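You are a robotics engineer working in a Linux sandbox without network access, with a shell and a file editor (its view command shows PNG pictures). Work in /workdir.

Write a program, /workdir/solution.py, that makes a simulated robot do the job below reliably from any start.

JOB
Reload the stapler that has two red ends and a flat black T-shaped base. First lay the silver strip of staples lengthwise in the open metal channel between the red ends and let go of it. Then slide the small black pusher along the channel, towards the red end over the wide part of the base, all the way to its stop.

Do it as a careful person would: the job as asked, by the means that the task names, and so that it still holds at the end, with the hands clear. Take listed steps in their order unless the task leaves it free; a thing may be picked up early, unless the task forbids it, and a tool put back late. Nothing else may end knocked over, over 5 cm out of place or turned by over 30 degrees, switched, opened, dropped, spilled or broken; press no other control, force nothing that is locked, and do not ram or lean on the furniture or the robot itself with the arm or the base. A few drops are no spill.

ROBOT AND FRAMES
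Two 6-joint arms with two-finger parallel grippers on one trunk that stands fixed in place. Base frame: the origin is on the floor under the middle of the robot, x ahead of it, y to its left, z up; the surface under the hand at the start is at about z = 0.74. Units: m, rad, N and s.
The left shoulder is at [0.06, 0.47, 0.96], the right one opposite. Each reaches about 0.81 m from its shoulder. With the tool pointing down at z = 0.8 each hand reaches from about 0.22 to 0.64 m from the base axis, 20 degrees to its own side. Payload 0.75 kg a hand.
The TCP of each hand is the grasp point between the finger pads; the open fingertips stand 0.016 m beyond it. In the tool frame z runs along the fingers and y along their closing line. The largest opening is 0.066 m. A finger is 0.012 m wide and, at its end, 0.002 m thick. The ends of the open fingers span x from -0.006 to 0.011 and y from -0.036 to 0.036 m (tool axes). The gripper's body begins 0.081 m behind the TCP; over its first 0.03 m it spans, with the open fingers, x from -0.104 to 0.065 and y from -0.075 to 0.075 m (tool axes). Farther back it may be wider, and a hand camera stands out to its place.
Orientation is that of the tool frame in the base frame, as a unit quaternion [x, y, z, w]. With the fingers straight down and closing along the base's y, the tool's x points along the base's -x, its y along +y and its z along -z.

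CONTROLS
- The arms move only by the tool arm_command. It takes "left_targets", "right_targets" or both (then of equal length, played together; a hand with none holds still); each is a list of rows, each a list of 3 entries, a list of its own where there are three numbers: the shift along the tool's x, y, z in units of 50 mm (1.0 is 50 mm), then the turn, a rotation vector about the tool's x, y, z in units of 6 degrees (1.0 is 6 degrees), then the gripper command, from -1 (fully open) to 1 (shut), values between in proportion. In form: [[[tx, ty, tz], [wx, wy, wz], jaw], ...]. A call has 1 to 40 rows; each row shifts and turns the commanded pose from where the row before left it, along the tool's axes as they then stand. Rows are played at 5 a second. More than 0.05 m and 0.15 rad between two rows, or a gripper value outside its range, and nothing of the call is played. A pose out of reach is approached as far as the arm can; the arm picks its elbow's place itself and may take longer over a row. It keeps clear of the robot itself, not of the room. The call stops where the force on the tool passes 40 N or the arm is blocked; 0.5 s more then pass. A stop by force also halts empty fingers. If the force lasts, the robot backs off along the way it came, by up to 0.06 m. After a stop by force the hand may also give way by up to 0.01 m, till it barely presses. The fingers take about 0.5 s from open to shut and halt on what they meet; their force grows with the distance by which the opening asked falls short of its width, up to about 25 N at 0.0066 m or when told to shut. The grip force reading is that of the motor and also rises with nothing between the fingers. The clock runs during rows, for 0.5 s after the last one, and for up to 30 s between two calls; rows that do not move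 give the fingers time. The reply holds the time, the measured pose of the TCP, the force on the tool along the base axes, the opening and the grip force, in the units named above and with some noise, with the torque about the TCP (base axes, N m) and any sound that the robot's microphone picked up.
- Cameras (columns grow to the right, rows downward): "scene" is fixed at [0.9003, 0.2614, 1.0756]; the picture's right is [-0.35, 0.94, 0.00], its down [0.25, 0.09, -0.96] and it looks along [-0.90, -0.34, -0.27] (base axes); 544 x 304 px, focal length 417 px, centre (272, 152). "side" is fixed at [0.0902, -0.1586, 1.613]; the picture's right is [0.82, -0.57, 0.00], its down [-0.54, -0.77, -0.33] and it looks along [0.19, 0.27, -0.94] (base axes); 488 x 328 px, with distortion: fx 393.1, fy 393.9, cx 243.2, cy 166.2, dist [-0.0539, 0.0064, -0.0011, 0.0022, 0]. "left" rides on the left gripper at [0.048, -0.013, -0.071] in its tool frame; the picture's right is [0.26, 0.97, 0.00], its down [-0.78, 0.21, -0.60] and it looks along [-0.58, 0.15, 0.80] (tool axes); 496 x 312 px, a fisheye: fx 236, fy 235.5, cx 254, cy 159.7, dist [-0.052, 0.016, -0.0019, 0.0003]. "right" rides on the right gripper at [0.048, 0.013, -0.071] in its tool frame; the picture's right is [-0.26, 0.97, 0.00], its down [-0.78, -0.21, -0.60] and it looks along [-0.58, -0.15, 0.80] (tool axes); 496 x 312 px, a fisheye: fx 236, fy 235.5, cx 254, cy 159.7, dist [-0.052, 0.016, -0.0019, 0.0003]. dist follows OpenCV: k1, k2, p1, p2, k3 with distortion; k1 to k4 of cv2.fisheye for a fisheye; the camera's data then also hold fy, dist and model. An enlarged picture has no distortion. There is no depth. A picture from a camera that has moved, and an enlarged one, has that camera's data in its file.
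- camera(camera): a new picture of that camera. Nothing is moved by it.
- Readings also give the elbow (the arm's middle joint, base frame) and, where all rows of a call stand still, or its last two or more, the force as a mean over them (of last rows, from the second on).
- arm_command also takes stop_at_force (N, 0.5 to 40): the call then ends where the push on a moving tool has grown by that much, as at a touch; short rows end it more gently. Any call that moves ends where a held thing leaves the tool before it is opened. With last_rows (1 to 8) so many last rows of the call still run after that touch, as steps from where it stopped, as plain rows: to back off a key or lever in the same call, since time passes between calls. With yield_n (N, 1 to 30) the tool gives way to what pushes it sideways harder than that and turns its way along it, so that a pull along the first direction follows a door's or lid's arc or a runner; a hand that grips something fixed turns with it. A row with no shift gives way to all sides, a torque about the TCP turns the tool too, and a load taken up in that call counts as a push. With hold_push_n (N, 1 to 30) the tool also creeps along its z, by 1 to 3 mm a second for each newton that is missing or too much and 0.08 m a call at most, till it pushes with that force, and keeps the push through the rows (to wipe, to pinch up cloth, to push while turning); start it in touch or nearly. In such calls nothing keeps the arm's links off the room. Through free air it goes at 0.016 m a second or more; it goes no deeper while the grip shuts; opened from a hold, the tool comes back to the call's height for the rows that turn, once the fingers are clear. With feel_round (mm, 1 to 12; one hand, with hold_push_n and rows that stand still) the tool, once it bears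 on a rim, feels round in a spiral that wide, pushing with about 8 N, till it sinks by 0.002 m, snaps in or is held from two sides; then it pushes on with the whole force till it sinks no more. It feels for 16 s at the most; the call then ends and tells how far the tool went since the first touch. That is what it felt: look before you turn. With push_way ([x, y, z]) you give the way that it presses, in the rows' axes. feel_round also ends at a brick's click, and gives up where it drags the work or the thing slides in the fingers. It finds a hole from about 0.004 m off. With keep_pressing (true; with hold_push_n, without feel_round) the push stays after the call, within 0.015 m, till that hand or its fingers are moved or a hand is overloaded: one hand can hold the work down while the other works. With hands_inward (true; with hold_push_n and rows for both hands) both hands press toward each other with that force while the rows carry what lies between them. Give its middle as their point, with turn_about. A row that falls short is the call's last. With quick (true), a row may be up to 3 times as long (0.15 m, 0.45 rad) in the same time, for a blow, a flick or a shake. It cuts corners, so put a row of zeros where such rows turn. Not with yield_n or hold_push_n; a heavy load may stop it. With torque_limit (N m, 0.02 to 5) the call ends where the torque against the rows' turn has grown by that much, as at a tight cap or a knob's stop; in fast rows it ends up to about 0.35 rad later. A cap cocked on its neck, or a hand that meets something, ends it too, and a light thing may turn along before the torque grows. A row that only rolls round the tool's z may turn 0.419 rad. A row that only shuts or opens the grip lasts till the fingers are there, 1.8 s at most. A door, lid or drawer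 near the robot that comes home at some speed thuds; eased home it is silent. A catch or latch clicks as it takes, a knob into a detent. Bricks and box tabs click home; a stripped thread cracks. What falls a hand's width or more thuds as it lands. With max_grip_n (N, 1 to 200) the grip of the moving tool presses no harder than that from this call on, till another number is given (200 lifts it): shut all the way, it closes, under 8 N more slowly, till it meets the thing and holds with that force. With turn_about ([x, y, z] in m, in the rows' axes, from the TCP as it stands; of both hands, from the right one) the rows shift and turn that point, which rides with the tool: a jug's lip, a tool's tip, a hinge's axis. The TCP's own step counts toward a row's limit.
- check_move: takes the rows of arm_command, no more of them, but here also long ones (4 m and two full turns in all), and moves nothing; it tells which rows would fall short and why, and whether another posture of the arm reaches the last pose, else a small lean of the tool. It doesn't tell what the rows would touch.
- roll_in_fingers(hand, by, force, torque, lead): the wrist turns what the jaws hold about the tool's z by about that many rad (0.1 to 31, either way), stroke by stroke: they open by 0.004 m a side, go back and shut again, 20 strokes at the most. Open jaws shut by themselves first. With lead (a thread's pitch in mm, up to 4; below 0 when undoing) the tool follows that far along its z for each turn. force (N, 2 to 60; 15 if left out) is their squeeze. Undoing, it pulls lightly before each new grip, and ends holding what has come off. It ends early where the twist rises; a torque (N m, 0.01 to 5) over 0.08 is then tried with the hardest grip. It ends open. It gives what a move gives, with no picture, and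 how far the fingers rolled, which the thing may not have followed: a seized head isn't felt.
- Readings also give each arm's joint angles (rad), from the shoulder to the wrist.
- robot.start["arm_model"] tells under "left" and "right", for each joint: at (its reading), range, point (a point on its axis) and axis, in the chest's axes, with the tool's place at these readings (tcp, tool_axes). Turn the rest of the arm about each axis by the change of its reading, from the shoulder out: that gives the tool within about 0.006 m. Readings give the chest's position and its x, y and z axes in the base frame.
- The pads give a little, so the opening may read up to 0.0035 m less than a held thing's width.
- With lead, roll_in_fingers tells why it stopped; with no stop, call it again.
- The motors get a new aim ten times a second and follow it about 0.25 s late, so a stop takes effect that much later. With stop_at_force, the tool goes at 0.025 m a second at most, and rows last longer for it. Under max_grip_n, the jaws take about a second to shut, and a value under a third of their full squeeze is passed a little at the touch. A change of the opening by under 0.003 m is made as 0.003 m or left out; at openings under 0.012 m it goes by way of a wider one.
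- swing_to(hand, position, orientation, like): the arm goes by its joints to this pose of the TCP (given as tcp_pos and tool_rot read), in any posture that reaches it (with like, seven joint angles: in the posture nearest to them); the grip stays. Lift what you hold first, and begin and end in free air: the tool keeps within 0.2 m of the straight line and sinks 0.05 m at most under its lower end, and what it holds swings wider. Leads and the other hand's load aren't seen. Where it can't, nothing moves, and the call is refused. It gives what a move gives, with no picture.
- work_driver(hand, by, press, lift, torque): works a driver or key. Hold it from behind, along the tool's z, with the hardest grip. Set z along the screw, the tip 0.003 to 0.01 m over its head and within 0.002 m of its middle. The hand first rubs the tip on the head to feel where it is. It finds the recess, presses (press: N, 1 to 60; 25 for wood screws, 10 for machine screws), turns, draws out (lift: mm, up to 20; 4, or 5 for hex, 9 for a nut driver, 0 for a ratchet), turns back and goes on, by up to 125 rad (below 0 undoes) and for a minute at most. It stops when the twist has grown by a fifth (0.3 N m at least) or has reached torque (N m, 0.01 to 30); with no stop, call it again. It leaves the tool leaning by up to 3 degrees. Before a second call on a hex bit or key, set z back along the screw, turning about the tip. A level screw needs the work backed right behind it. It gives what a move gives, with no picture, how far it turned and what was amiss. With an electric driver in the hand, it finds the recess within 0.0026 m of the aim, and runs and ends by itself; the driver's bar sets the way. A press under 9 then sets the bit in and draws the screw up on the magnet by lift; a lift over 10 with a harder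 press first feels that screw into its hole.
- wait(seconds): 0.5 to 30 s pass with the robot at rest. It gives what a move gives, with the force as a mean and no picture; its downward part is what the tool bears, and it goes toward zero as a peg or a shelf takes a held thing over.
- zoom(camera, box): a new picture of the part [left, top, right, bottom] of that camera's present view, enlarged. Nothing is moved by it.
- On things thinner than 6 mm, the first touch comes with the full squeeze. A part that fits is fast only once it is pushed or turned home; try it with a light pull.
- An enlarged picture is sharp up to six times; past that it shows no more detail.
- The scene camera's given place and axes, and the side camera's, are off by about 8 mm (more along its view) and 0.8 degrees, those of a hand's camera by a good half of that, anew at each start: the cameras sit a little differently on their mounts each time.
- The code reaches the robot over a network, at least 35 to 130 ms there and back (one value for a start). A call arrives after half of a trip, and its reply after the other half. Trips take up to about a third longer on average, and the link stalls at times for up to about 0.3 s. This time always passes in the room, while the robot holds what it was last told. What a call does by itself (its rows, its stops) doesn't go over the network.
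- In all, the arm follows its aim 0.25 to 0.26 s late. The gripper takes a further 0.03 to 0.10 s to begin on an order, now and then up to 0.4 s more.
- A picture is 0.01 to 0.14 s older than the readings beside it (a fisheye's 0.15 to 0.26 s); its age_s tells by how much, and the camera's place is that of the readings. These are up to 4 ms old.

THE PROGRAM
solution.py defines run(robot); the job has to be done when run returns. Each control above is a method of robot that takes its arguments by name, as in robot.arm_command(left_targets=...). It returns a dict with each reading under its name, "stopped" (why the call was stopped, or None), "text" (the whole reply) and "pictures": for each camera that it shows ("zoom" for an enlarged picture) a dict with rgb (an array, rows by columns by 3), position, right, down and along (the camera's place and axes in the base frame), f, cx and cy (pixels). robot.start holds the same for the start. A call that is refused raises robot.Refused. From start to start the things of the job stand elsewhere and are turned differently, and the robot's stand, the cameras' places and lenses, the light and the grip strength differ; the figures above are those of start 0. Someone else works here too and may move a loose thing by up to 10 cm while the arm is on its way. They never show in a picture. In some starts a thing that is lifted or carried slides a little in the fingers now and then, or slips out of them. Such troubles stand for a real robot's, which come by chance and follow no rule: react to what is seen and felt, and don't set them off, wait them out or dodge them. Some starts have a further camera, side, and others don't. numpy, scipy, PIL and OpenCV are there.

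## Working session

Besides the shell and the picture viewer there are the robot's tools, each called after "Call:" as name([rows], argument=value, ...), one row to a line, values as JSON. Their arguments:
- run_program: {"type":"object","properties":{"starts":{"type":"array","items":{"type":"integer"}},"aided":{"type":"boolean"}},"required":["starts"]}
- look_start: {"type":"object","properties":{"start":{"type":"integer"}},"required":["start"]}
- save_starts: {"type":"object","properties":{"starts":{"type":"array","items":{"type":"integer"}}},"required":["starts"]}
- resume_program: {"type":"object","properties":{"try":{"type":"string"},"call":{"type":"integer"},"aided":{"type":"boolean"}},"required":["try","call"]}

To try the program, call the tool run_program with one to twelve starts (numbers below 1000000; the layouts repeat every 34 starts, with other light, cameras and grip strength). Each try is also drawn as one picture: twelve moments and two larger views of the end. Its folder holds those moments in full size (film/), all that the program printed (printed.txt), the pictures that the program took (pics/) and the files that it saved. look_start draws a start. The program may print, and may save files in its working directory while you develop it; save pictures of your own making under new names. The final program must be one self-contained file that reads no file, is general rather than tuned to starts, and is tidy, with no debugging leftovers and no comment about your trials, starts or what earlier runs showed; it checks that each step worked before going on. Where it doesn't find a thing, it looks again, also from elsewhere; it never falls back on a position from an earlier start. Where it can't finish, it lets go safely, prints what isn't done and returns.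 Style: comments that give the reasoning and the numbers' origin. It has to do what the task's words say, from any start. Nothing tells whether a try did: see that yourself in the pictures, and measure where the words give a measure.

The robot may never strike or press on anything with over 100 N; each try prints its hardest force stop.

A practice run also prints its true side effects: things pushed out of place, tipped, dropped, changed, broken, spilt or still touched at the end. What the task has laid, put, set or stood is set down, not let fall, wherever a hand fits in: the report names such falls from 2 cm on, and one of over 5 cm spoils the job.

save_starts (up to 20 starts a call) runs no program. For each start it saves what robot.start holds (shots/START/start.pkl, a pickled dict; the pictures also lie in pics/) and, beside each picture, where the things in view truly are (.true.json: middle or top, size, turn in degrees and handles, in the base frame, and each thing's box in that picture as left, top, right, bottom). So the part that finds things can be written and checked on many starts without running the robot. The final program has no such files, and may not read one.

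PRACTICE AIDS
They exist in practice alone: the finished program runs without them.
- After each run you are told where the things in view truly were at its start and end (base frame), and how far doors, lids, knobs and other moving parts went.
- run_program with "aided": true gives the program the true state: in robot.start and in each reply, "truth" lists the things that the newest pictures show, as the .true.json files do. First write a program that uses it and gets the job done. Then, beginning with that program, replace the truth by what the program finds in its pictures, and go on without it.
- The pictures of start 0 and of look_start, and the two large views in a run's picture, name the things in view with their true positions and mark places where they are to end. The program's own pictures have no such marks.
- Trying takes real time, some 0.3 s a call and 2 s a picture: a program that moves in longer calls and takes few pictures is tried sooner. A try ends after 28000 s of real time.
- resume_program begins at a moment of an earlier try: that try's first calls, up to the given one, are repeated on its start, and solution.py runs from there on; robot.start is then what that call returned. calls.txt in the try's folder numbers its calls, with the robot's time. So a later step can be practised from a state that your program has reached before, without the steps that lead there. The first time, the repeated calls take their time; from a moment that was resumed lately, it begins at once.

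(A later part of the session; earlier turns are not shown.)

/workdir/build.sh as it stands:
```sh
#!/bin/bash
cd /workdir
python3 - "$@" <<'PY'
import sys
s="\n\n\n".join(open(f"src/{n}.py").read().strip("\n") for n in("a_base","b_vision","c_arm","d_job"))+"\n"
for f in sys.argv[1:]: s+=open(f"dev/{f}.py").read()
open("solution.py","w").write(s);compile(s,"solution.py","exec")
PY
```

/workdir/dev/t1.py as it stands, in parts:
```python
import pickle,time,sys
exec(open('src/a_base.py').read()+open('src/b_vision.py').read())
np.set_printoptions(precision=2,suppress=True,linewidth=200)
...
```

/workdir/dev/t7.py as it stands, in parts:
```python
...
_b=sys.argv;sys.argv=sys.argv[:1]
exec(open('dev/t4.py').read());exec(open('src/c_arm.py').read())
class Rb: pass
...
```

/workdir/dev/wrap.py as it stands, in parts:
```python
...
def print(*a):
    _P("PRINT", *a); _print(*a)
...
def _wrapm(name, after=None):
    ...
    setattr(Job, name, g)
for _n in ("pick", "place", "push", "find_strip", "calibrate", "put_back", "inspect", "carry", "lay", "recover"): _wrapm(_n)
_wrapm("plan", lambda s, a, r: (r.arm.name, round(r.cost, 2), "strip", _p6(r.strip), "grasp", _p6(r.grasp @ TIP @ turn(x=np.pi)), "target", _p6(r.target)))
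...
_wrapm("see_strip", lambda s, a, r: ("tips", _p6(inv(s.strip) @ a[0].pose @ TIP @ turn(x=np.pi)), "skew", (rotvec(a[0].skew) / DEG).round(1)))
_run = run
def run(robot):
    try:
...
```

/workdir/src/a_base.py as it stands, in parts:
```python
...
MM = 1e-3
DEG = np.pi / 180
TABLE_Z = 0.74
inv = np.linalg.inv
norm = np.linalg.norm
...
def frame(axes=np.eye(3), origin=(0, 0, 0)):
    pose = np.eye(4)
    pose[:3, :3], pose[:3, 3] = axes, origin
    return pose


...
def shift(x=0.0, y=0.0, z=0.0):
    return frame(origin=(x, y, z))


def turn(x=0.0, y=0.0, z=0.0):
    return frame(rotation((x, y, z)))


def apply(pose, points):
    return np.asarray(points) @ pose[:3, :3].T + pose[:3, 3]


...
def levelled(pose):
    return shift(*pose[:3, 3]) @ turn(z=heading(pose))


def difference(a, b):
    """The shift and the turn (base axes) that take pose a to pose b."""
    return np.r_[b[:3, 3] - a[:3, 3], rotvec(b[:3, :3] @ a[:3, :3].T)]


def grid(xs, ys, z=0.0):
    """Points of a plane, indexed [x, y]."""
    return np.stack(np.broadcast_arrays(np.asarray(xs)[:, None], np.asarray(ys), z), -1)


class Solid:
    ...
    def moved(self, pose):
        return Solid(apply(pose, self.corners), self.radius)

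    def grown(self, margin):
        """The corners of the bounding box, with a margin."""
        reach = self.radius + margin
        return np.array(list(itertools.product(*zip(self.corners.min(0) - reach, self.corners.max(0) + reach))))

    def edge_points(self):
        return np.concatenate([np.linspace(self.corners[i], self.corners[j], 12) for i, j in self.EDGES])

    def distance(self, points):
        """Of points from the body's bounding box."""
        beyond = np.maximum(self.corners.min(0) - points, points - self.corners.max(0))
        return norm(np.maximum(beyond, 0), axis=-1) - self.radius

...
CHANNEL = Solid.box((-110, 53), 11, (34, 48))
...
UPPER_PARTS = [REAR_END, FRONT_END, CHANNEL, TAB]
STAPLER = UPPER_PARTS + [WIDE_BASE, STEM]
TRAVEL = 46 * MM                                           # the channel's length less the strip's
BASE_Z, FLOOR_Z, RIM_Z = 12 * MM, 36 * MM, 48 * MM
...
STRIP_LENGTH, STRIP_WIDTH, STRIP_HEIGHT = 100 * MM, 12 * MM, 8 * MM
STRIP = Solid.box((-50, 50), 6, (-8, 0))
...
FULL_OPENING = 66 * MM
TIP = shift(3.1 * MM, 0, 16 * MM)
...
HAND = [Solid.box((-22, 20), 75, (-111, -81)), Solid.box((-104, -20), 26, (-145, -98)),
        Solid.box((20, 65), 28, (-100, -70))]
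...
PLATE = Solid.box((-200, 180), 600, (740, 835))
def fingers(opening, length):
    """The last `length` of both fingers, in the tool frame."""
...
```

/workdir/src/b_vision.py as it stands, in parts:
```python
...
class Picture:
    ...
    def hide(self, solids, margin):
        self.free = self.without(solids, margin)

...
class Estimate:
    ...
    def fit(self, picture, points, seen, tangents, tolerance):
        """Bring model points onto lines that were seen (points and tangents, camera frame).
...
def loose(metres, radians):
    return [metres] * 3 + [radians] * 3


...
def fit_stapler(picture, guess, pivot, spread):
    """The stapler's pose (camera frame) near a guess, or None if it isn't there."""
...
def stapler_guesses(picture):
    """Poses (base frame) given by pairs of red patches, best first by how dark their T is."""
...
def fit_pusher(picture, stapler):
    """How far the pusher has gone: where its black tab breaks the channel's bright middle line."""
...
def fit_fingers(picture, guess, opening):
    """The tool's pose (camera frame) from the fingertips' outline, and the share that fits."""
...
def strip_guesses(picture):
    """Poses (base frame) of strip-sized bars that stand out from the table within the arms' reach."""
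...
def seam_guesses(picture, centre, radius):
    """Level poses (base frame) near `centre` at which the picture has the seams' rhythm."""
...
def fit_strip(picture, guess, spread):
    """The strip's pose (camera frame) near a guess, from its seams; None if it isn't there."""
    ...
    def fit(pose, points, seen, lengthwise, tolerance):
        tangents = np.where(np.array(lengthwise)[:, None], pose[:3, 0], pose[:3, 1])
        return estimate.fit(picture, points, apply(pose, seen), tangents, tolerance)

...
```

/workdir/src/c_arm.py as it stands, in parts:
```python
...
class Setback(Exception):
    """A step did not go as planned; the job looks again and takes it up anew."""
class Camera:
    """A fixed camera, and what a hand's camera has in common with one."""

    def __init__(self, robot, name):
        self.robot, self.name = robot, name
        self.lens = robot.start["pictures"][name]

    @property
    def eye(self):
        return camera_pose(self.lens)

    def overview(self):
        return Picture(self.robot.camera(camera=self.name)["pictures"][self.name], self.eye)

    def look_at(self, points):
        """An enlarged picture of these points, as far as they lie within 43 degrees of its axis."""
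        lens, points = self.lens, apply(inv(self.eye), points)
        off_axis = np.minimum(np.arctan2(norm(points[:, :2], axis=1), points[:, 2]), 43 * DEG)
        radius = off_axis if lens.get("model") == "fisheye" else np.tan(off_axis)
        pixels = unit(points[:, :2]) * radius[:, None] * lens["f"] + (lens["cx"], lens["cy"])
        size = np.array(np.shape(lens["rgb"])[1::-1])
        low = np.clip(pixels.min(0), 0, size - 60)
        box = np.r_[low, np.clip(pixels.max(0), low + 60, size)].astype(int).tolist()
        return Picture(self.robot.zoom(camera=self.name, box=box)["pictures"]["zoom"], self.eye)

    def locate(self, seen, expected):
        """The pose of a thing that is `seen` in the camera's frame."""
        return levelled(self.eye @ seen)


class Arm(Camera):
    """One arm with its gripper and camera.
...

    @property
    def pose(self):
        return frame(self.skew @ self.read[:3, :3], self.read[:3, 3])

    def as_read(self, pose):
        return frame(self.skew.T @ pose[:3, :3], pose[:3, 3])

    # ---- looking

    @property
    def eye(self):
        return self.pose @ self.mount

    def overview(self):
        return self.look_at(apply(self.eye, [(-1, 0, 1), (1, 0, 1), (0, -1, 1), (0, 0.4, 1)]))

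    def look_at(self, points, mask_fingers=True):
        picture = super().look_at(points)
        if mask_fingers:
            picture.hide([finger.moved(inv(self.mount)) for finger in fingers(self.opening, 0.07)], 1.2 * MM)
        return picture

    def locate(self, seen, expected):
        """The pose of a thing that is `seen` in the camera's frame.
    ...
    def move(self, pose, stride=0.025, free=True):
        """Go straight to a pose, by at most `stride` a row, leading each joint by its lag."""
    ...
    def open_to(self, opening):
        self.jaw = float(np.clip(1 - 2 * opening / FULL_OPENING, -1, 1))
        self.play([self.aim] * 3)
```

```bash
cd /workdir && python3 - <<'EOF'
s=open('src/c_arm.py').read()
s=s.replace('''        return levelled(self.eye @ seen)
''','''        pose = levelled(self.eye @ seen)
        pose[2, 3] = expected[2, 3]
        return pose
''')
s=s.replace("fingers(self.opening, 0.07)","fingers(self.opening, 0.085)")
s=s.replace('''    # ---- looking

    @property
    def eye(self):
        return self.pose @ self.mount
''','''    @property
    def gripping(self):
        """Shut on something as wide as the strip, less the 3.5 mm that the pads may give."""
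        return self.jaw == 1 and STRIP_HEIGHT - 4 * MM < self.opening < STRIP_WIDTH + 3 * MM

    # ---- looking

    @property
    def eye(self):
        return self.pose @ self.mount
''')
open('src/c_arm.py','w').write(s)
s=open('src/a_base.py').read()
s=s.replace('''def grid(xs''','''def apart(a, b):
    """How far two poses differ; a turn counts by what it moves a point 0.1 m away."""
    return norm(difference(a, b) * np.repeat((1, 0.1), 3))


def grid(xs''')
open('src/a_base.py','w').write(s)
EOF
cat > src/d_job.py <<'EOF'
# ------------------------------------------------------------------------------ the job

HALF_TURN = turn(z=np.pi)
TIP_ENDS = apply(TIP, [(-5 * MM, 0, 0), (5 * MM, 0, 0)])
STRIP_ENDS = np.array([(x, 0, -STRIP_HEIGHT) for x in (-STRIP_LENGTH / 2, STRIP_LENGTH / 2)])
BITE = 4.2 * MM                 # fingertips below the strip's top; the rest can enter the channel
GRASP_OPENING = 24 * MM         # 6 mm a side for the error of the last step down
CLEAR_Z = TABLE_Z + 0.14        # fingertips over the robot's plate and all that is on the table
# How far a thing may be from where it is expected: on arrival, and after a short move.
ROUGHLY, CLOSELY = loose(15 * MM, 4 * DEG), loose(4 * MM, 1.5 * DEG)
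# In the stapler's frame: the strip midway between the pusher and the front end, and places on
# the wide base where one hand can leave it for the other.
IN_CHANNEL = shift(-20 * MM, 0, FLOOR_Z + STRIP_HEIGHT)
ON_BASE = [shift(x * MM, y * MM, BASE_Z + STRIP_HEIGHT) for x in (55, 90) for y in (-85, -60, 60, 85)]

Plan = collections.namedtuple("Plan", "cost arm strip grasp target")


def pointing_down(x, y, z, yaw=0.0, lean=0.0):
    """The tool's pose with its tips at a point, its x heading `yaw` and its tips leaning that way."""
    return shift(x, y, z) @ turn(z=yaw) @ turn(x=np.pi) @ turn(y=lean) @ inv(TIP)


def raised(pose, height):
    return shift(z=height) @ pose


class Job:
    """The steps of the job.

    `stapler` and `strip` are their poses as last seen.  While a hand holds the strip, `errand`
    is the plan that it follows and `taken_at` the reading at which it closed.
    """

    def __init__(self, robot):
        self.arms = [Arm(robot, side) for side in ("left", "right")]
        self.cameras = [Camera(robot, name) for name in ("scene", "side") if name in robot.start["pictures"]]
        self.uncalibrated = list(self.arms)
        self.stapler = self.strip = self.errand = self.taken_at = None
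        self.loaded = self.closed = False
        self.setbacks_in_hand = 0

    # ---- getting about

    def rise(self, arm):
        height = CLEAR_Z - (arm.pose @ TIP)[2, 3]
        if height > 0.015:
            arm.move(raised(arm.pose, height), 0.02)

    def park(self, arm, yaw=np.pi):
        """Out to its own side, where it neither hides the things nor meets the other hand."""
        pose = pointing_down(0.33, 0.45 if arm.name == "left" else -0.45, TABLE_Z + 0.2, yaw)
        if apart(arm.read, pose) > 0.02:
            self.rise(arm)
            arm.skew = np.eye(3)
            arm.move(pose)

    def hover(self, arm, pose):
        """Bring an empty hand to a pose, over everything, with the other hand out of the way."""
        for other in self.arms:
            if other is not arm:
                self.park(other)
        if apart(arm.pose, pose) > 0.03:
            self.rise(arm)
            height = CLEAR_Z - (pose @ TIP)[2, 3]
            if height > 0.03:
                arm.move(raised(pose, height))
        arm.move(pose)

    def calibrate(self, arm):
        """Find where the camera sits on the hand; it takes a light ground behind both fingers."""
        fits = []
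        for yaw in np.array([180, 145, 215, 110, 250]) * DEG:
            self.park(arm, yaw)
            corners = np.concatenate([finger.grown(8 * MM) for finger in fingers(arm.opening, 0.012)])
            picture = arm.look_at(apply(arm.pose, corners), mask_fingers=False)
            fits.append(fit_fingers(picture, inv(arm.mount), arm.opening))
            if fits[-1][1] > 0.92:
                break
        tool, share = max(fits, key=lambda fit: fit[1])
        if share < 0.7:
            raise Setback(f"the {arm.name} camera does not make out its fingers")
        arm.mount = inv(tool)

    # ---- finding the things

    def viewpoints(self, near):
        """The fixed cameras, then the hands' cameras over all the table, beginning at a pose."""
        yield from self.cameras
        if self.errand:
            yield self.errand.arm
            return
        places = list(itertools.product((0.27, 0.45), (0.25, 0.05, -0.15, 0.45, -0.35)))
        for x, y in sorted(places, key=lambda place: 0 if near is None else norm(near[:2, 3] - place)):
            arm = self.arms[y < 0]
            self.hover(arm, pointing_down(x, y, TABLE_Z + 0.17, np.pi))
            yield arm

    def view_stapler(self, camera, guess, margin):
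        corners = np.concatenate([solid.grown(margin) for solid in STAPLER])
        return camera.look_at(apply(guess, corners))

    def find_stapler(self):
        for camera in self.viewpoints(self.stapler):
            for guess in stapler_guesses(camera.overview()) + [self.stapler] * (self.stapler is not None):
                picture = self.view_stapler(camera, guess, 0.02)
                seen = fit_stapler(picture, inv(picture.pose) @ guess, inv(picture.pose) @ guess, ROUGHLY)
                if seen is not None:
                    self.stapler = camera.locate(seen, guess)
                    return
        raise Setback("the stapler is nowhere to be seen")

    def see_stapler(self, arm, spread=CLOSELY):
        """Take the stapler's pose, and that of a held strip, from the hand's camera."""
        picture = self.view_stapler(arm, self.stapler, 2 * spread[0])
        if arm.held is not None:
            self.see_held(arm)
            picture.hide([STRIP.moved(inv(arm.mount) @ arm.held)], 1.5 * MM)
        seen = fit_stapler(picture, inv(picture.pose) @ self.stapler, inv(arm.mount), spread)
        if seen is None:
            raise Setback("the stapler is not where it was")
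        self.stapler = arm.locate(seen, self.stapler)

    def seek_strip(self, camera, centre, radius):
        """The strip's pose in the camera's frame, if it lies within `radius` of a point."""
        reach = np.array([-1, 1]) * (radius + STRIP_LENGTH / 2)
        picture = camera.look_at(centre + grid(reach, reach).reshape(-1, 3))
        # It lies on the table or on the base, or, near the channel, also up there.
        for height in (BASE_Z, RIM_Z)[:1 + int(self.from_channel(centre) < radius + 0.03)]:
            for guess in seam_guesses(picture, np.r_[centre[:2], TABLE_Z + height], radius):
                seen = fit_strip(picture, inv(picture.pose) @ guess, ROUGHLY)
                if seen is not None:
                    return seen
        return None

    def from_channel(self, point):
        return CHANNEL.distance(apply(inv(self.stapler), point) * (1, 1, 0) + (0, 0, RIM_Z))

    def find_strip(self):
        for camera in self.viewpoints(self.strip):
            places = [(guess[:3, 3], 0.025) for guess in strip_guesses(camera.overview())]
            if camera in self.arms:
                places.insert(0, (np.r_[camera.pose[:2, 3], TABLE_Z], 0.12))
            for centre, radius in places:
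                seen = self.seek_strip(camera, centre, radius)
                if seen is not None:
                    self.strip = levelled(camera.eye @ seen)
                    self.strip[2, 3] = max(self.strip[2, 3], TABLE_Z + STRIP_HEIGHT)
                    return
        raise Setback("the strip of staples is nowhere to be seen")

    def see_strip(self, arm):
        picture = arm.look_at(apply(self.strip, STRIP.grown(0.016)))
        seen = fit_strip(picture, inv(picture.pose) @ self.strip, CLOSELY)
        if seen is None:
            raise Setback("the strip is not where it was")
        self.strip = arm.locate(seen, self.strip)

    def see_held(self, arm):
        """The strip may slide along in the fingers, or pivot between their tips."""
        if not arm.gripping:
            raise Setback(f"the fingers, {arm.opening / MM:.0f} mm apart, do not hold the strip")
        picture = arm.look_at(apply(arm.pose @ arm.held, STRIP.grown(0.016)))
        for pitch in np.array([0, -15, 15]) * DEG:
            guess = inv(arm.mount) @ TIP @ turn(y=pitch) @ inv(TIP) @ arm.held
            seen = fit_strip(picture, guess, (6 * MM, MM, 2 * MM, 2 * DEG, 6 * DEG, 2 * DEG))
            if seen is not None:
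                arm.held = arm.mount @ seen
                return
        raise Setback("the strip does not show in the fingers")

    # ---- planning

    def strain(self, arm, tool):
        """How badly a pose suits an arm: 0 with ample reach and room, infinite with none."""
        points = apply(tool, np.concatenate([solid.edge_points() for solid in HAND + fingers(GRASP_OPENING, 0.06)]))
        at_stapler = apply(inv(self.stapler), points)
        # The plate is known by the readings only, hence 6 mm more.
        room = min(PLATE.distance(points).min() - 6 * MM,
                   min(solid.distance(at_stapler).min() for solid in UPPER_PARTS if solid is not CHANNEL))
        if room < 2 * MM:
            return np.inf
        ease = min(arm.ease(tool), arm.ease(raised(tool, 0.08)))
        if ease < 0.13:
            return np.inf
        return 10 * max(0, 0.33 - ease) + 100 * max(0, 0.02 - room)

    def transfer(self, arm, strip, target):
        """The best way for one arm to take the strip to a target in the stapler's frame."""
        best = Plan(np.inf, *[None] * 4)
        for slide, lean in itertools.product((0, -0.02, 0.02), np.array([8, 0, 16, 24, -8, -16]) * DEG):
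            # Leaning a little brings the camera over the strip; held in its middle, it hangs level.
            cost = 2 * abs(lean - 8 * DEG) + 60 * abs(slide)
            if cost >= best.cost:
                continue
            grasp = pointing_down(slide, 0, -BITE, 0, lean)
            picks = [(self.strain(arm, pose @ grasp), pose) for pose in (strip, strip @ HALF_TURN)]
            # The camera looks along the strip's -x, and should have the front end before it.
            places = [(self.strain(arm, self.stapler @ pose @ grasp) + (pose[0, 0] * (0.04 - pose[0, 3]) > 0), pose)
                      for pose in (target, target @ HALF_TURN)]
            pick, place = (min(options, key=lambda option: option[0]) for options in (picks, places))
            if cost + pick[0] + place[0] < best.cost:
                best = Plan(cost + pick[0] + place[0], arm, pick[1], grasp, place[1])
        return best

    def plan(self):
        """Into the channel if one hand reaches both; else onto the base, for a second grasp."""
        def best(strip, target):
            return min((self.transfer(arm, strip, target) for arm in self.arms), key=lambda plan: plan.cost)

        plan = best(self.strip, IN_CHANNEL)
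        least = plan.cost - 3
        for spot in ON_BASE if least > 0 else ():
            first = best(self.strip, spot)
            cost = first.cost + (best(self.stapler @ spot, IN_CHANNEL).cost if first.cost < least else 0)
            if cost < least:
                plan, least = first, cost
        if plan.arm is None:
            raise Setback("neither hand can get at the strip and bring it to the stapler")
        self.strip = plan.strip
        return plan

    # ---- moving the strip

    def steer(self, arm, goal, look, within):
        """Move until a picture shows the held strip's ends, or else the fingertips, at `goal()`.

        `within` is the error (mm) allowed along the hand's x, across it and in height.
        """
        def miss():
            points = TIP_ENDS if arm.held is None else apply(arm.held, STRIP_ENDS)
            error = (apply(arm.pose, points) - apply(goal(), points)) @ levelled(goal())[:3, :3]
            return (abs(error) / MM / within).max()

        for _ in range(6):
            for _ in range(5):
                arm.move(goal(), 0.008)
                if miss() < 0.8:
                    break
            look(arm)
            if miss() < 1:
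                return
        raise Setback(f"the {arm.name} hand does not settle where it should")

    def approach(self):
        """Bring a hand over the strip, and return the plan by which it is to take it."""
        for _ in range(4):
            plan = self.plan()
            arm = plan.arm
            self.hover(arm, raised(self.strip, 0.11) @ plan.grasp)
            seen = self.seek_strip(arm, self.strip[:3, 3], 0.04)
            if seen is None:
                seen = self.seek_strip(arm, self.strip[:3, 3], 0.12)
            if seen is None:
                raise Setback("the strip is not where it was")
            if (arm.eye @ seen)[:3, 0] @ self.strip[:3, 0] < 0:
                seen = seen @ HALF_TURN
            self.strip = arm.locate(seen, self.strip)
            if apart(plan.strip, self.strip) < 0.03 and self.strain(arm, self.strip @ plan.grasp) < plan.cost + 0.5:
                return plan
        raise Setback("the strip does not keep still")

    def pick(self, plan):
        arm = plan.arm

        def above(height):
            return lambda: self.strip @ shift(z=height) @ plan.grasp

        self.steer(arm, above(0.05), self.see_strip, (12, 12, 12))
        arm.open_to(GRASP_OPENING)
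        self.steer(arm, above(0.014), self.see_strip, (5, 2.5, 4))
        self.steer(arm, above(0), self.see_strip, (6, 3, 1.3))
        self.errand, self.taken_at, self.setbacks_in_hand = plan, arm.read, 0
        arm.held = inv(arm.pose) @ self.strip
        arm.held[1, 3] = 0                                 # the jaws centre it
        arm.open_to(0)
        if arm.gripping:
            arm.move(raised(arm.pose, 0.035), 0.01)
        self.see_held(arm)

    def place(self, arm, target):
        """Carry the strip to a target in the stapler's frame and let go of it there."""
        def over(height):
            """The tool's pose with the strip's underside this far above the stapler's feet."""
            return self.stapler @ shift(z=height + STRIP_HEIGHT - target[2, 3]) @ target @ inv(arm.held)

        def release(height):
            lowest = target[2, 3] - STRIP_HEIGHT + 1.5 * MM
            if target[2, 3] > FLOOR_Z:
                tips = apply(inv(self.stapler) @ over(0), TIP_ENDS)[:, 2].min()
                lowest = max(lowest, RIM_Z + 0.5 * MM - tips)
            return over(lowest + height)

        high = over(0.078)
        start = arm.pose
        way = (high @ arm.held - start @ arm.held)[:3, 3] * (1, 1, 0)
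        parts = np.linspace(0, 1, 50)
        centres = apply(inv(self.stapler), (start @ arm.held)[:3, 3] + np.outer(parts, way))
        near = np.min([solid.distance(centres) for solid in UPPER_PARTS], 0) < 0.085
        part = parts[near.argmax()] if near.any() else 1
        if part > 0:
            low = shift(*(part - 1) * way) @ high
            arm.move(raised(low, (start @ arm.held - low @ arm.held)[2, 3] + 0.008), 0.02)
        arm.move(raised(arm.pose, max(0, (high @ arm.held - arm.pose @ arm.held)[2, 3])), 0.015)
        arm.move(high, 0.02)
        self.see_stapler(arm, ROUGHLY)
        self.steer(arm, lambda: release(0.025), self.see_stapler, (6, 4, 4))
        self.steer(arm, lambda: release(0.009), self.see_stapler, (6, 1.3, 3))
        self.steer(arm, lambda: release(0), self.see_stapler, (8, 2.2, 1.8))
        self.let_go(arm)

    def let_go(self, arm):
        """Open a little, rise clear and only then open wide."""
        if arm.held is not None:
            self.strip, arm.held, self.errand = arm.pose @ arm.held, None, None
        if arm.jaw == 1:
            arm.open_to(arm.opening + 12 * MM)
        self.rise(arm)
        if arm.jaw > -1:
            arm.open_to(FULL_OPENING)

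    def put_back(self, arm):
        back = frame(arm.skew @ self.taken_at[:3, :3], self.taken_at[:3, 3])
        height = max(arm.pose[2, 3] - back[2, 3], 0)
        arm.move(raised(back, height), 0.02)
        arm.move(raised(back, 2 * MM), 0.008, free=False)

    # ---- the pusher

    def behind_tab(self, travel, height=0.0):
        return self.stapler @ pointing_down(travel - 108.5 * MM, 0, 60 * MM + height, np.pi, -24 * DEG)

    def inspect(self):
        """Look into the channel; returns the hand that looked and the pusher's travel."""
        overlook = self.stapler @ pointing_down(-0.09, 0, 0.14, np.pi)
        arm = max(self.arms, key=lambda arm: min(arm.ease(overlook), arm.ease(self.behind_tab(TRAVEL))))
        self.hover(arm, overlook)
        self.see_stapler(arm, ROUGHLY)
        picture = arm.look_at(apply(self.stapler, CHANNEL.grown(0.012)))
        stapler = inv(picture.pose) @ self.stapler
        travel = fit_pusher(picture, stapler)
        self.loaded = False
        for x in (0, 0.02, -0.02):
            seen = fit_strip(picture, stapler @ shift(x) @ IN_CHANNEL, (0.012, 0.003, 0.008, DEG, 4 * DEG, 2 * DEG))
            if seen is not None:
                self.strip = picture.pose @ seen
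                ends = apply(inv(stapler) @ seen, STRIP_ENDS)
                self.loaded = bool((abs(ends[:, 1:] - (0, FLOOR_Z)) < 5 * MM).all())
                break
        self.closed = self.loaded and travel is not None and travel > TRAVEL - 2 * MM
        return arm, travel

    def push(self, arm, travel):
        if travel is None:
            raise Setback("the pusher does not show")
        arm.open_to(4 * MM)
        self.steer(arm, lambda: self.behind_tab(travel - 0.015, 0.03), self.see_stapler, (5, 5, 5))
        self.steer(arm, lambda: self.behind_tab(travel - 0.012), self.see_stapler, (5, 2, 3))
        self.steer(arm, lambda: self.behind_tab(TRAVEL + 2 * MM), self.see_stapler, (3, 4, 4))
        arm.move(self.behind_tab(TRAVEL - 0.012, 0.005), 0.008)
        self.let_go(arm)

    # ---- the whole

    def advance(self, lost):
        """Do the next step, as the things now stand.  If `lost`, look for the strip first."""
        while self.uncalibrated:
            self.calibrate(self.uncalibrated[0])
            del self.uncalibrated[0]
        if lost:
            self.find_stapler()
        if self.errand:
            self.find_stapler()
            self.place(self.errand.arm, self.errand.target)
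            return
        if self.strip is None or lost and self.from_channel(self.strip[:3, 3]) > 0.03:
            self.find_strip()
        if self.from_channel(self.strip[:3, 3]) <= 0.03:
            arm, travel = self.inspect()
            if self.loaded:
                if not self.closed:
                    self.push(arm, travel)
                return
            seen = self.seek_strip(arm, self.strip[:3, 3], 0.1)
            if seen is None:
                self.find_strip()
            else:
                self.strip = arm.eye @ seen
        self.pick(self.approach())

    def recover(self, give_up=False):
        """Get the hands clear after a setback; a strip that is still held gets three tries."""
        for arm in self.arms:
            if arm.held is not None and arm.gripping:
                self.setbacks_in_hand += 1
                if self.setbacks_in_hand < 3 and not give_up:
                    continue
                self.put_back(arm)
            self.let_go(arm)


def run(robot):
    job = Job(robot)
    setbacks, lost = 0, True
    for _ in range(40):
        try:
            if lost:
                job.recover()
            job.advance(lost)
            lost = False
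        except (Setback, robot.Refused) as setback:
            print("Setback:", setback)
            setbacks, lost = setbacks + 1, True
        if job.closed or setbacks == 14:
            break
    try:
        job.recover(give_up=True)
        for arm in job.arms:
            job.park(arm)
    except (Setback, robot.Refused) as setback:
        print("The hands are not clear:", setback)
    if job.closed:
        print("Done: the strip lies in the channel and the pusher is at its stop.")
    else:
        print("Not done:", "" if job.loaded else "the strip is not in the channel, and", "the pusher is not at its stop.")
EOF
python3 - <<'EOF'
s=open('/workdir/dev/wrap.py').read()
s=s.replace('"inspect", "carry"','"approach", "carry"')
s=s.replace('_run = run\n','''_wrapm("inspect", lambda s, a, r: (r[0].name, "travel", r[1], "loaded", s.loaded, "ends", (apply(inv(s.stapler) @ s.strip, STRIP_ENDS) / MM).round(1)))
_run = run
''')
open('/workdir/dev/wrap.py','w').write(s)
EOF
cat > dev/s.sh <<'EOF'
#!/bin/bash
# short summary of runs: s.sh prefix
for d in /workdir/runs/$1*; do echo "== $(basename $d)"; grep -E "PRINT Setback|PRINT Not|PRINT The| plan | inspect |Error|>> put_back" $d/out.txt | sed 's/  */ /g; s/\[ /[/g' | cut -c1-170; done
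EOF
chmod +x dev/s.sh; ./build.sh wrap
```

```text
(no output)
```

Call:
run_program(starts=[1,2,3,8,14,15], aided=true)

```text
start 1: the program ran to its end; ended at 96 s after 59 calls; force stops 0; side effects: none; picture: runs/008_start1/film.png
truly, at the start (base frame, m): staple strip middle [0.269, 0.252, 0.744], turned -58.0 degrees; booklet stapler staple channel top [0.34, -0.13, 0.776], turned -180.0 degrees; booklet stapler staple pusher middle [0.34, -0.2, 0.793], slid to 0.0 (shut 0.0, open 0.046); card blank middle [0.46, 0.21, 0.741], turned -91.0 degrees; ink cube middle [0.54, 0.07, 0.755], turned -100.0 degrees; booklet stapler arm middle [0.34, -0.06, 0.785], turned to -0.0 degrees (shut 0.0, open 5.0); booklet stapler middle [0.34, -0.1, 0.765], turned -180.0 degrees; rubber stamp middle [0.44, -0.39, 0.753], turned -84.0 degrees; rubber stamp middle [0.5, -0.32, 0.753], turned -90.0 degrees; card blank middle [0.46, 0.37, 0.741], turned -88.0 degrees; card blank middle [0.62, 0.25, 0.741], turned -91.0 degrees; stamp platform lid middle [0.702, 0.04, 0.762], turned to -0.8 degrees (shut 0.0, open 168.0); open ink pad middle [0.62, -0.37, 0.747], turned -90.0 degrees; stamp platform middle [0.71, 0.04, 0.753], turned -90.0 degrees; envelope middle [0.46, -0.54, 0.741], turned -88.0 degrees; gift tag middle [0.633, -0.24, 0.741], turned -85.0 degrees
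truly, at the end (base frame, m): staple strip middle [0.342, -0.098, 0.78], turned 0.0 degrees; booklet stapler staple channel top [0.34, -0.13, 0.776], turned 180.0 degrees; booklet stapler staple pusher middle [0.34, -0.154, 0.793], slid to 0.046 (shut 0.0, open 0.046); rubber stamp middle [0.44, -0.39, 0.753], turned -84.0 degrees; card blank middle [0.46, 0.37, 0.741], turned -88.0 degrees; envelope middle [0.46, -0.54, 0.741], turned -88.0 degrees; card scrap middle [0.47, 0.54, 0.741], turned -80.0 degrees; rubber stamp middle [0.5, -0.32, 0.753], turned -90.0 degrees; card scrap middle [0.46, 0.62, 0.742], turned -65.0 degrees; card scrap middle [0.47, 0.63, 0.741], turned -110.0 degrees; die press die lid middle [0.6, 0.576, 0.8], turned to -0.7 degrees (shut 0.0, open 115.0); die press cutting plate middle [0.6, 0.58, 0.791], slid to 0.0 (shut 0.0, open 0.28); card blank middle [0.46, 0.21, 0.741], turned -91.0 degrees; open ink pad middle [0.62, -0.37, 0.747], turned -90.0 degrees; powdered card middle [0.47, -0.72, 0.741], turned -92.0 degrees; card scrap middle [0.64, -0.5, 0.741], turned -105.0 degrees
truly, parts that move: booklet stapler staple pusher slides from 0 (shut) to 46 (open) mm: 0 at the start, 0 to 46 on the way, 46 at the end; booklet stapler arm turns from 0 (shut) to 5 (open) degrees: -0 at the start, -0 to -0 on the way, -0 at the end; stamp platform lid turns from 0 (shut) to 168 (open) degrees: -0.8 at the start, -0.8 to -0.8 on the way, -0.8 at the end; die press die lid turns from 0 (shut) to 115 (open) degrees: -0.7 at the start, -0.7 to -0.7 on the way, -0.7 at the end; die press cutting plate slides from 0 (shut) to 280 (open) mm: 0 at the start, 0 to 0 on the way, 0 at the end
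Done: the strip lies in the channel and the pusher is at its stop.

start 2: the program ran to its end; ended at 117 s after 60 calls; force stops 0; side effects: none; picture: runs/008_start2/film.png
truly, at the start (base frame, m): staple strip middle [0.398, 0.315, 0.744], turned 175.0 degrees; booklet stapler staple channel top [0.39, -0.08, 0.776], turned 180.0 degrees; booklet stapler staple pusher middle [0.39, -0.15, 0.793], slid to 0.0 (shut 0.0, open 0.046); booklet stapler arm middle [0.39, -0.01, 0.785], turned to -0.0 degrees (shut 0.0, open 5.0); booklet stapler middle [0.39, -0.05, 0.765], turned 180.0 degrees; rubber stamp middle [0.55, -0.27, 0.753], turned -90.0 degrees; rubber stamp middle [0.49, -0.34, 0.753], turned -84.0 degrees; card blank middle [0.51, 0.26, 0.741], turned -91.0 degrees; ink cube middle [0.59, 0.12, 0.755], turned -100.0 degrees; gift tag middle [0.683, -0.1, 0.741], turned -94.0 degrees; gift tag middle [0.683, -0.19, 0.741], turned -85.0 degrees
truly, at the end (base frame, m): staple strip middle [0.39, -0.048, 0.78], turned 0.0 degrees; booklet stapler staple channel top [0.391, -0.08, 0.776], turned -180.0 degrees; booklet stapler staple pusher middle [0.391, -0.104, 0.793], slid to 0.046 (shut 0.0, open 0.046); rubber stamp middle [0.49, -0.34, 0.753], turned -84.0 degrees; card blank middle [0.51, 0.42, 0.741], turned -88.0 degrees; envelope middle [0.51, -0.49, 0.741], turned -88.0 degrees; card scrap middle [0.52, 0.59, 0.741], turned -80.0 degrees; card blank middle [0.51, 0.26, 0.741], turned -91.0 degrees; rubber stamp middle [0.55, -0.27, 0.753], turned -90.0 degrees; card scrap middle [0.51, 0.67, 0.742], turned -65.0 degrees; powdered card middle [0.52, -0.67, 0.741], turned -92.0 degrees; card scrap middle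 [0.52, 0.68, 0.741], turned -110.0 degrees; die press die lid middle [0.65, 0.626, 0.8], turned to -0.7 degrees (shut 0.0, open 115.0); die press cutting plate middle [0.65, 0.63, 0.791], slid to 0.0 (shut 0.0, open 0.28); open ink pad middle [0.67, -0.32, 0.747], turned -90.0 degrees; card scrap middle [0.69, -0.45, 0.741], turned -105.0 degrees
truly, parts that move: booklet stapler staple pusher slides from 0 (shut) to 46 (open) mm: 0 at the start, 0 to 46 on the way, 46 at the end; booklet stapler arm turns from 0 (shut) to 5 (open) degrees: -0 at the start, -0 to -0 on the way, -0 at the end; die press die lid turns from 0 (shut) to 115 (open) degrees: -0.7 at the start, -0.7 to -0.7 on the way, -0.7 at the end; die press cutting plate slides from 0 (shut) to 280 (open) mm: 0 at the start, 0 to 0 on the way, 0 at the end; stamp platform lid turns from 0 (shut) to 168 (open) degrees: -0.8 at the start, -0.8 to -0.8 on the way, -0.8 at the end
Done: the strip lies in the channel and the pusher is at its stop.

start 3: the program ran to its end; ended at 119 s after 72 calls; force stops 0; side effects: none; picture: runs/008_start3/film.png
truly, at the start (base frame, m): staple strip middle [0.358, 0.228, 0.744], turned -141.0 degrees; booklet stapler staple channel top [0.39, -0.08, 0.776], turned 180.0 degrees; booklet stapler staple pusher middle [0.39, -0.15, 0.793], slid to 0.0 (shut 0.0, open 0.046); booklet stapler arm middle [0.39, -0.01, 0.785], turned to -0.0 degrees (shut 0.0, open 5.0); booklet stapler middle [0.39, -0.05, 0.765], turned 180.0 degrees; rubber stamp middle [0.49, -0.34, 0.753], turned -84.0 degrees; rubber stamp middle [0.55, -0.27, 0.753], turned -90.0 degrees; gift tag middle [0.683, -0.19, 0.741], turned -85.0 degrees; gift tag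 middle [0.683, -0.1, 0.741], turned -94.0 degrees; open ink pad middle [0.67, -0.32, 0.747], turned -90.0 degrees; envelope middle [0.51, -0.49, 0.741], turned -88.0 degrees; ink cube middle [0.59, 0.12, 0.755], turned -100.0 degrees; card blank middle [0.51, 0.26, 0.741], turned -91.0 degrees
truly, at the end (base frame, m): staple strip middle [0.39, -0.048, 0.78], turned 0.0 degrees; booklet stapler staple channel top [0.39, -0.08, 0.776], turned 180.0 degrees; booklet stapler staple pusher middle [0.39, -0.104, 0.793], slid to 0.0459 (shut 0.0, open 0.046); rubber stamp middle [0.49, -0.34, 0.753], turned -84.0 degrees; card blank middle [0.51, 0.42, 0.741], turned -88.0 degrees; envelope middle [0.51, -0.49, 0.741], turned -88.0 degrees; card scrap middle [0.52, 0.59, 0.741], turned -80.0 degrees; card blank middle [0.51, 0.26, 0.741], turned -91.0 degrees; rubber stamp middle [0.55, -0.27, 0.753], turned -90.0 degrees; card scrap middle [0.51, 0.67, 0.742], turned -65.0 degrees; card scrap middle [0.52, 0.68, 0.741], turned -110.0 degrees; powdered card middle [0.52, -0.67, 0.741], turned -92.0 degrees; die press die lid middle [0.65, 0.626, 0.8], turned to -0.7 degrees (shut 0.0, open 115.0); die press cutting plate middle [0.65, 0.63, 0.791], slid to 0.0 (shut 0.0, open 0.28); open ink pad middle [0.67, -0.32, 0.747], turned -90.0 degrees; card scrap middle [0.69, -0.45, 0.741], turned -105.0 degrees
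truly, parts that move: booklet stapler staple pusher slides from 0 (shut) to 46 (open) mm: 0 at the start, 0 to 45.9 on the way, 45.9 at the end; booklet stapler arm turns from 0 (shut) to 5 (open) degrees: -0 at the start, -0 to -0 on the way, -0 at the end; die press die lid turns from 0 (shut) to 115 (open) degrees: -0.7 at the start, -0.7 to -0.7 on the way, -0.7 at the end; die press cutting plate slides from 0 (shut) to 280 (open) mm: 0 at the start, 0 to 0 on the way, 0 at the end; stamp platform lid turns from 0 (shut) to 168 (open) degrees: -0.8 at the start, -0.8 to -0.8 on the way, -0.8 at the end
Setback: the strip is not where it was
Done: the strip lies in the channel and the pusher is at its stop.

start 8: the program ran to its end; ended at 107 s after 59 calls; force stops 0; side effects: none; picture: runs/008_start8/film.png
truly, at the start (base frame, m): staple strip middle [0.322, 0.113, 0.744], turned -118.0 degrees; booklet stapler staple channel top [0.34, -0.13, 0.776], turned -180.0 degrees; booklet stapler staple pusher middle [0.34, -0.2, 0.793], slid to 0.0 (shut 0.0, open 0.046); rubber stamp middle [0.44, -0.39, 0.753], turned -84.0 degrees; booklet stapler arm middle [0.34, -0.06, 0.785], turned to -0.0 degrees (shut 0.0, open 5.0); rubber stamp middle [0.5, -0.32, 0.753], turned -90.0 degrees; booklet stapler middle [0.34, -0.1, 0.765], turned -180.0 degrees; envelope middle [0.46, -0.54, 0.741], turned -88.0 degrees; card blank middle [0.46, 0.21, 0.741], turned -91.0 degrees; ink cube middle [0.54, 0.07, 0.755], turned -100.0 degrees; open ink pad middle [0.62, -0.37, 0.747], turned -90.0 degrees; card scrap middle [0.64, -0.5, 0.741], turned -105.0 degrees; gift tag middle [0.633, -0.24, 0.741], turned -85.0 degrees; card blank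 middle [0.46, 0.37, 0.741], turned -88.0 degrees; gift tag middle [0.633, -0.15, 0.741], turned -94.0 degrees; card blank middle [0.62, 0.25, 0.741], turned -91.0 degrees
truly, at the end (base frame, m): staple strip middle [0.338, -0.093, 0.78], turned 0.0 degrees; booklet stapler staple channel top [0.337, -0.125, 0.776], turned 180.0 degrees; booklet stapler staple pusher middle [0.337, -0.149, 0.793], slid to 0.0459 (shut 0.0, open 0.046); rubber stamp middle [0.44, -0.39, 0.753], turned -84.0 degrees; card blank middle [0.46, 0.37, 0.741], turned -88.0 degrees; envelope middle [0.46, -0.54, 0.741], turned -88.0 degrees; card scrap middle [0.47, 0.54, 0.741], turned -80.0 degrees; rubber stamp middle [0.5, -0.32, 0.753], turned -90.0 degrees; card scrap middle [0.46, 0.62, 0.742], turned -65.0 degrees; card scrap middle [0.47, 0.63, 0.741], turned -110.0 degrees; die press die lid middle [0.6, 0.576, 0.8], turned to -0.7 degrees (shut 0.0, open 115.0); die press cutting plate middle [0.6, 0.58, 0.791], slid to 0.0 (shut 0.0, open 0.28); card blank middle [0.46, 0.21, 0.741], turned -91.0 degrees; open ink pad middle [0.62, -0.37, 0.747], turned -90.0 degrees; powdered card middle [0.47, -0.72, 0.741], turned -92.0 degrees; card scrap middle [0.64, -0.5, 0.741], turned -105.0 degrees
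truly, parts that move: booklet stapler staple pusher slides from 0 (shut) to 46 (open) mm: 0 at the start, 0 to 45.9 on the way, 45.9 at the end; booklet stapler arm turns from 0 (shut) to 5 (open) degrees: -0 at the start, -0 to -0 on the way, -0 at the end; die press die lid turns from 0 (shut) to 115 (open) degrees: -0.7 at the start, -0.7 to -0.7 on the way, -0.7 at the end; die press cutting plate slides from 0 (shut) to 280 (open) mm: 0 at the start, 0 to 0 on the way, 0 at the end; stamp platform lid turns from 0 (shut) to 168 (open) degrees: -0.8 at the start, -0.8 to -0.8 on the way, -0.8 at the end
Done: the strip lies in the channel and the pusher is at its stop.

start 14: the program ran to its end; ended at 119 s after 72 calls; force stops 0; side effects: none; picture: runs/008_start14/film.png
truly, at the start (base frame, m): staple strip middle [0.226, 0.273, 0.744], turned -58.0 degrees; booklet stapler staple channel top [0.34, -0.08, 0.776], turned -180.0 degrees; booklet stapler staple pusher middle [0.34, -0.15, 0.793], slid to 0.0 (shut 0.0, open 0.046); booklet stapler arm middle [0.34, -0.01, 0.785], turned to -0.0 degrees (shut 0.0, open 5.0); booklet stapler middle [0.34, -0.05, 0.765], turned -180.0 degrees; ink cube middle [0.54, 0.12, 0.755], turned -100.0 degrees; rubber stamp middle [0.44, -0.34, 0.753], turned -84.0 degrees; rubber stamp middle [0.5, -0.27, 0.753], turned -90.0 degrees; card blank middle [0.46, 0.26, 0.741], turned -91.0 degrees; gift tag middle [0.633, -0.19, 0.741], turned -85.0 degrees; open ink pad middle [0.62, -0.32, 0.747], turned -90.0 degrees; envelope middle [0.46, -0.49, 0.741], turned -88.0 degrees; gift tag middle [0.633, -0.1, 0.741], turned -94.0 degrees; card blank middle [0.46, 0.42, 0.741], turned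 -88.0 degrees; card blank middle [0.62, 0.3, 0.741], turned -91.0 degrees; stamp platform lid middle [0.702, 0.09, 0.762], turned to -0.8 degrees (shut 0.0, open 168.0)
truly, at the end (base frame, m): staple strip middle [0.339, -0.048, 0.78], turned 0.0 degrees; booklet stapler staple channel top [0.34, -0.08, 0.776], turned 180.0 degrees; booklet stapler staple pusher middle [0.34, -0.104, 0.793], slid to 0.046 (shut 0.0, open 0.046); envelope middle [0.46, -0.49, 0.741], turned -88.0 degrees; card blank middle [0.46, 0.42, 0.741], turned -88.0 degrees; rubber stamp middle [0.44, -0.34, 0.753], turned -84.0 degrees; card scrap middle [0.47, 0.59, 0.741], turned -80.0 degrees; card blank middle [0.46, 0.26, 0.741], turned -91.0 degrees; rubber stamp middle [0.5, -0.27, 0.753], turned -90.0 degrees; card scrap middle [0.46, 0.67, 0.742], turned -65.0 degrees; powdered card middle [0.47, -0.67, 0.741], turned -92.0 degrees; card scrap middle [0.47, 0.68, 0.741], turned -110.0 degrees; die press die lid middle [0.6, 0.626, 0.8], turned to -0.7 degrees (shut 0.0, open 115.0); die press cutting plate middle [0.6, 0.63, 0.791], slid to 0.0 (shut 0.0, open 0.28); card scrap middle [0.64, -0.45, 0.741], turned -105.0 degrees; open ink pad middle [0.62, -0.32, 0.747], turned -90.0 degrees
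truly, parts that move: booklet stapler staple pusher slides from 0 (shut) to 46 (open) mm: 0 at the start, 0 to 46 on the way, 46 at the end; booklet stapler arm turns from 0 (shut) to 5 (open) degrees: -0 at the start, -0 to -0 on the way, -0 at the end; stamp platform lid turns from 0 (shut) to 168 (open) degrees: -0.8 at the start, -0.8 to -0.8 on the way, -0.8 at the end; die press die lid turns from 0 (shut) to 115 (open) degrees: -0.7 at the start, -0.7 to -0.7 on the way, -0.7 at the end; die press cutting plate slides from 0 (shut) to 280 (open) mm: 0 at the start, 0 to 0 on the way, 0 at the end
Done: the strip lies in the channel and the pusher is at its stop.

start 15: the program ran to its end; ended at 480 s after 333 calls; force stops 0; side effects: none; picture: runs/008_start15/film.png
truly, at the start (base frame, m): staple strip middle [0.541, 0.251, 0.744], turned -155.0 degrees; booklet stapler staple channel top [0.396, -0.085, 0.776], turned 135.0 degrees; booklet stapler staple pusher middle [0.346, -0.134, 0.793], slid to 0.0 (shut 0.0, open 0.046); rubber stamp middle [0.375, -0.332, 0.753], turned -135.0 degrees; gift tag middle [0.526, -0.37, 0.741], turned -130.0 degrees; rubber stamp middle [0.283, -0.339, 0.753], turned -129.0 degrees; gift tag middle [0.589, -0.306, 0.741], turned -139.0 degrees; open ink pad middle [0.424, -0.453, 0.747], turned -135.0 degrees; booklet stapler arm middle [0.446, -0.035, 0.785], turned to -0.0 degrees (shut 0.0, open 5.0); booklet stapler middle [0.417, -0.064, 0.765], turned 135.0 degrees; eyelet press lever middle [0.708, -0.453, 0.941], turned to -0.0 degrees (shut 0.0, open 46.0); ink cube middle [0.679, -0.085, 0.755], turned -145.0 degrees; card scrap middle [0.346, -0.559, 0.741], turned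 -150.0 degrees; envelope middle [0.191, -0.46, 0.741], turned -133.0 degrees; eyelet press ram middle [0.733, -0.478, 0.822], slid to 0.0 (shut 0.0, open 0.024); stamp platform lid middle [0.772, -0.221, 0.762], turned to -0.8 degrees (shut 0.0, open 168.0)
truly, at the end (base frame, m): staple strip middle [0.476, 0.209, 0.744], turned -146.0 degrees; booklet stapler staple channel top [0.396, -0.085, 0.776], turned 135.0 degrees; booklet stapler staple pusher middle [0.346, -0.134, 0.793], slid to 0.0 (shut 0.0, open 0.046); open ink pad middle [0.424, -0.453, 0.747], turned -135.0 degrees; rubber stamp middle [0.283, -0.339, 0.753], turned -129.0 degrees; rubber stamp middle [0.375, -0.332, 0.753], turned -135.0 degrees; card scrap middle [0.346, -0.559, 0.741], turned -150.0 degrees; envelope middle [0.191, -0.46, 0.741], turned -133.0 degrees; gift tag middle [0.526, -0.37, 0.741], turned -130.0 degrees; corner rounder lever middle [0.558, -0.646, 0.912], turned to -0.0 degrees (shut 0.0, open 46.0); wax seal stamp middle [0.318, -0.7, 0.782], turned -135.0 degrees; wax spoon middle [0.437, -0.719, 0.796], turned -135.0 degrees; corner rounder middle [0.566, -0.594, 0.8], turned -127.0 degrees; gift tag middle [0.589, -0.306, 0.741], turned -139.0 degrees; powdered card middle [0.071, -0.594, 0.741], turned -137.0 degrees; eyelet press lever middle [0.708, -0.453, 0.941], turned to -0.0 degrees (shut 0.0, open 46.0)
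truly, parts that move: booklet stapler staple pusher slides from 0 (shut) to 46 (open) mm: 0 at the start, 0 to 0 on the way, 0 at the end; booklet stapler arm turns from 0 (shut) to 5 (open) degrees: -0 at the start, -0 to -0 on the way, -0 at the end; eyelet press lever turns from 0 (shut) to 46 (open) degrees: -0 at the start, -0 to -0 on the way, -0 at the end; eyelet press ram slides from 0 (shut) to 24 (open) mm: 0 at the start, 0 to 0 on the way, 0 at the end; stamp platform lid turns from 0 (shut) to 168 (open) degrees: -0.8 at the start, -0.8 to -0.8 on the way, -0.8 at the end; corner rounder lever turns from 0 (shut) to 46 (open) degrees: -0 at the start, -0 to -0 on the way, -0 at the end
Setback: the strip is not where it was
Setback: the stapler is not where it was
Setback: the stapler is not where it was
Setback: the stapler is not where it was
Setback: the stapler is not where it was
Setback: the stapler is not where it was
Setback: the stapler is not where it was
Setback: the stapler is not where it was
Setback: the stapler is not where it was
Setback: the stapler is not where it was
Setback: the stapler is not where it was
Setback: the stapler is not where it was
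Setback: the stapler is not where it was
Setback: the stapler is not where it was
Not done: the strip is not in the channel, and the pusher is not at its stop.
```

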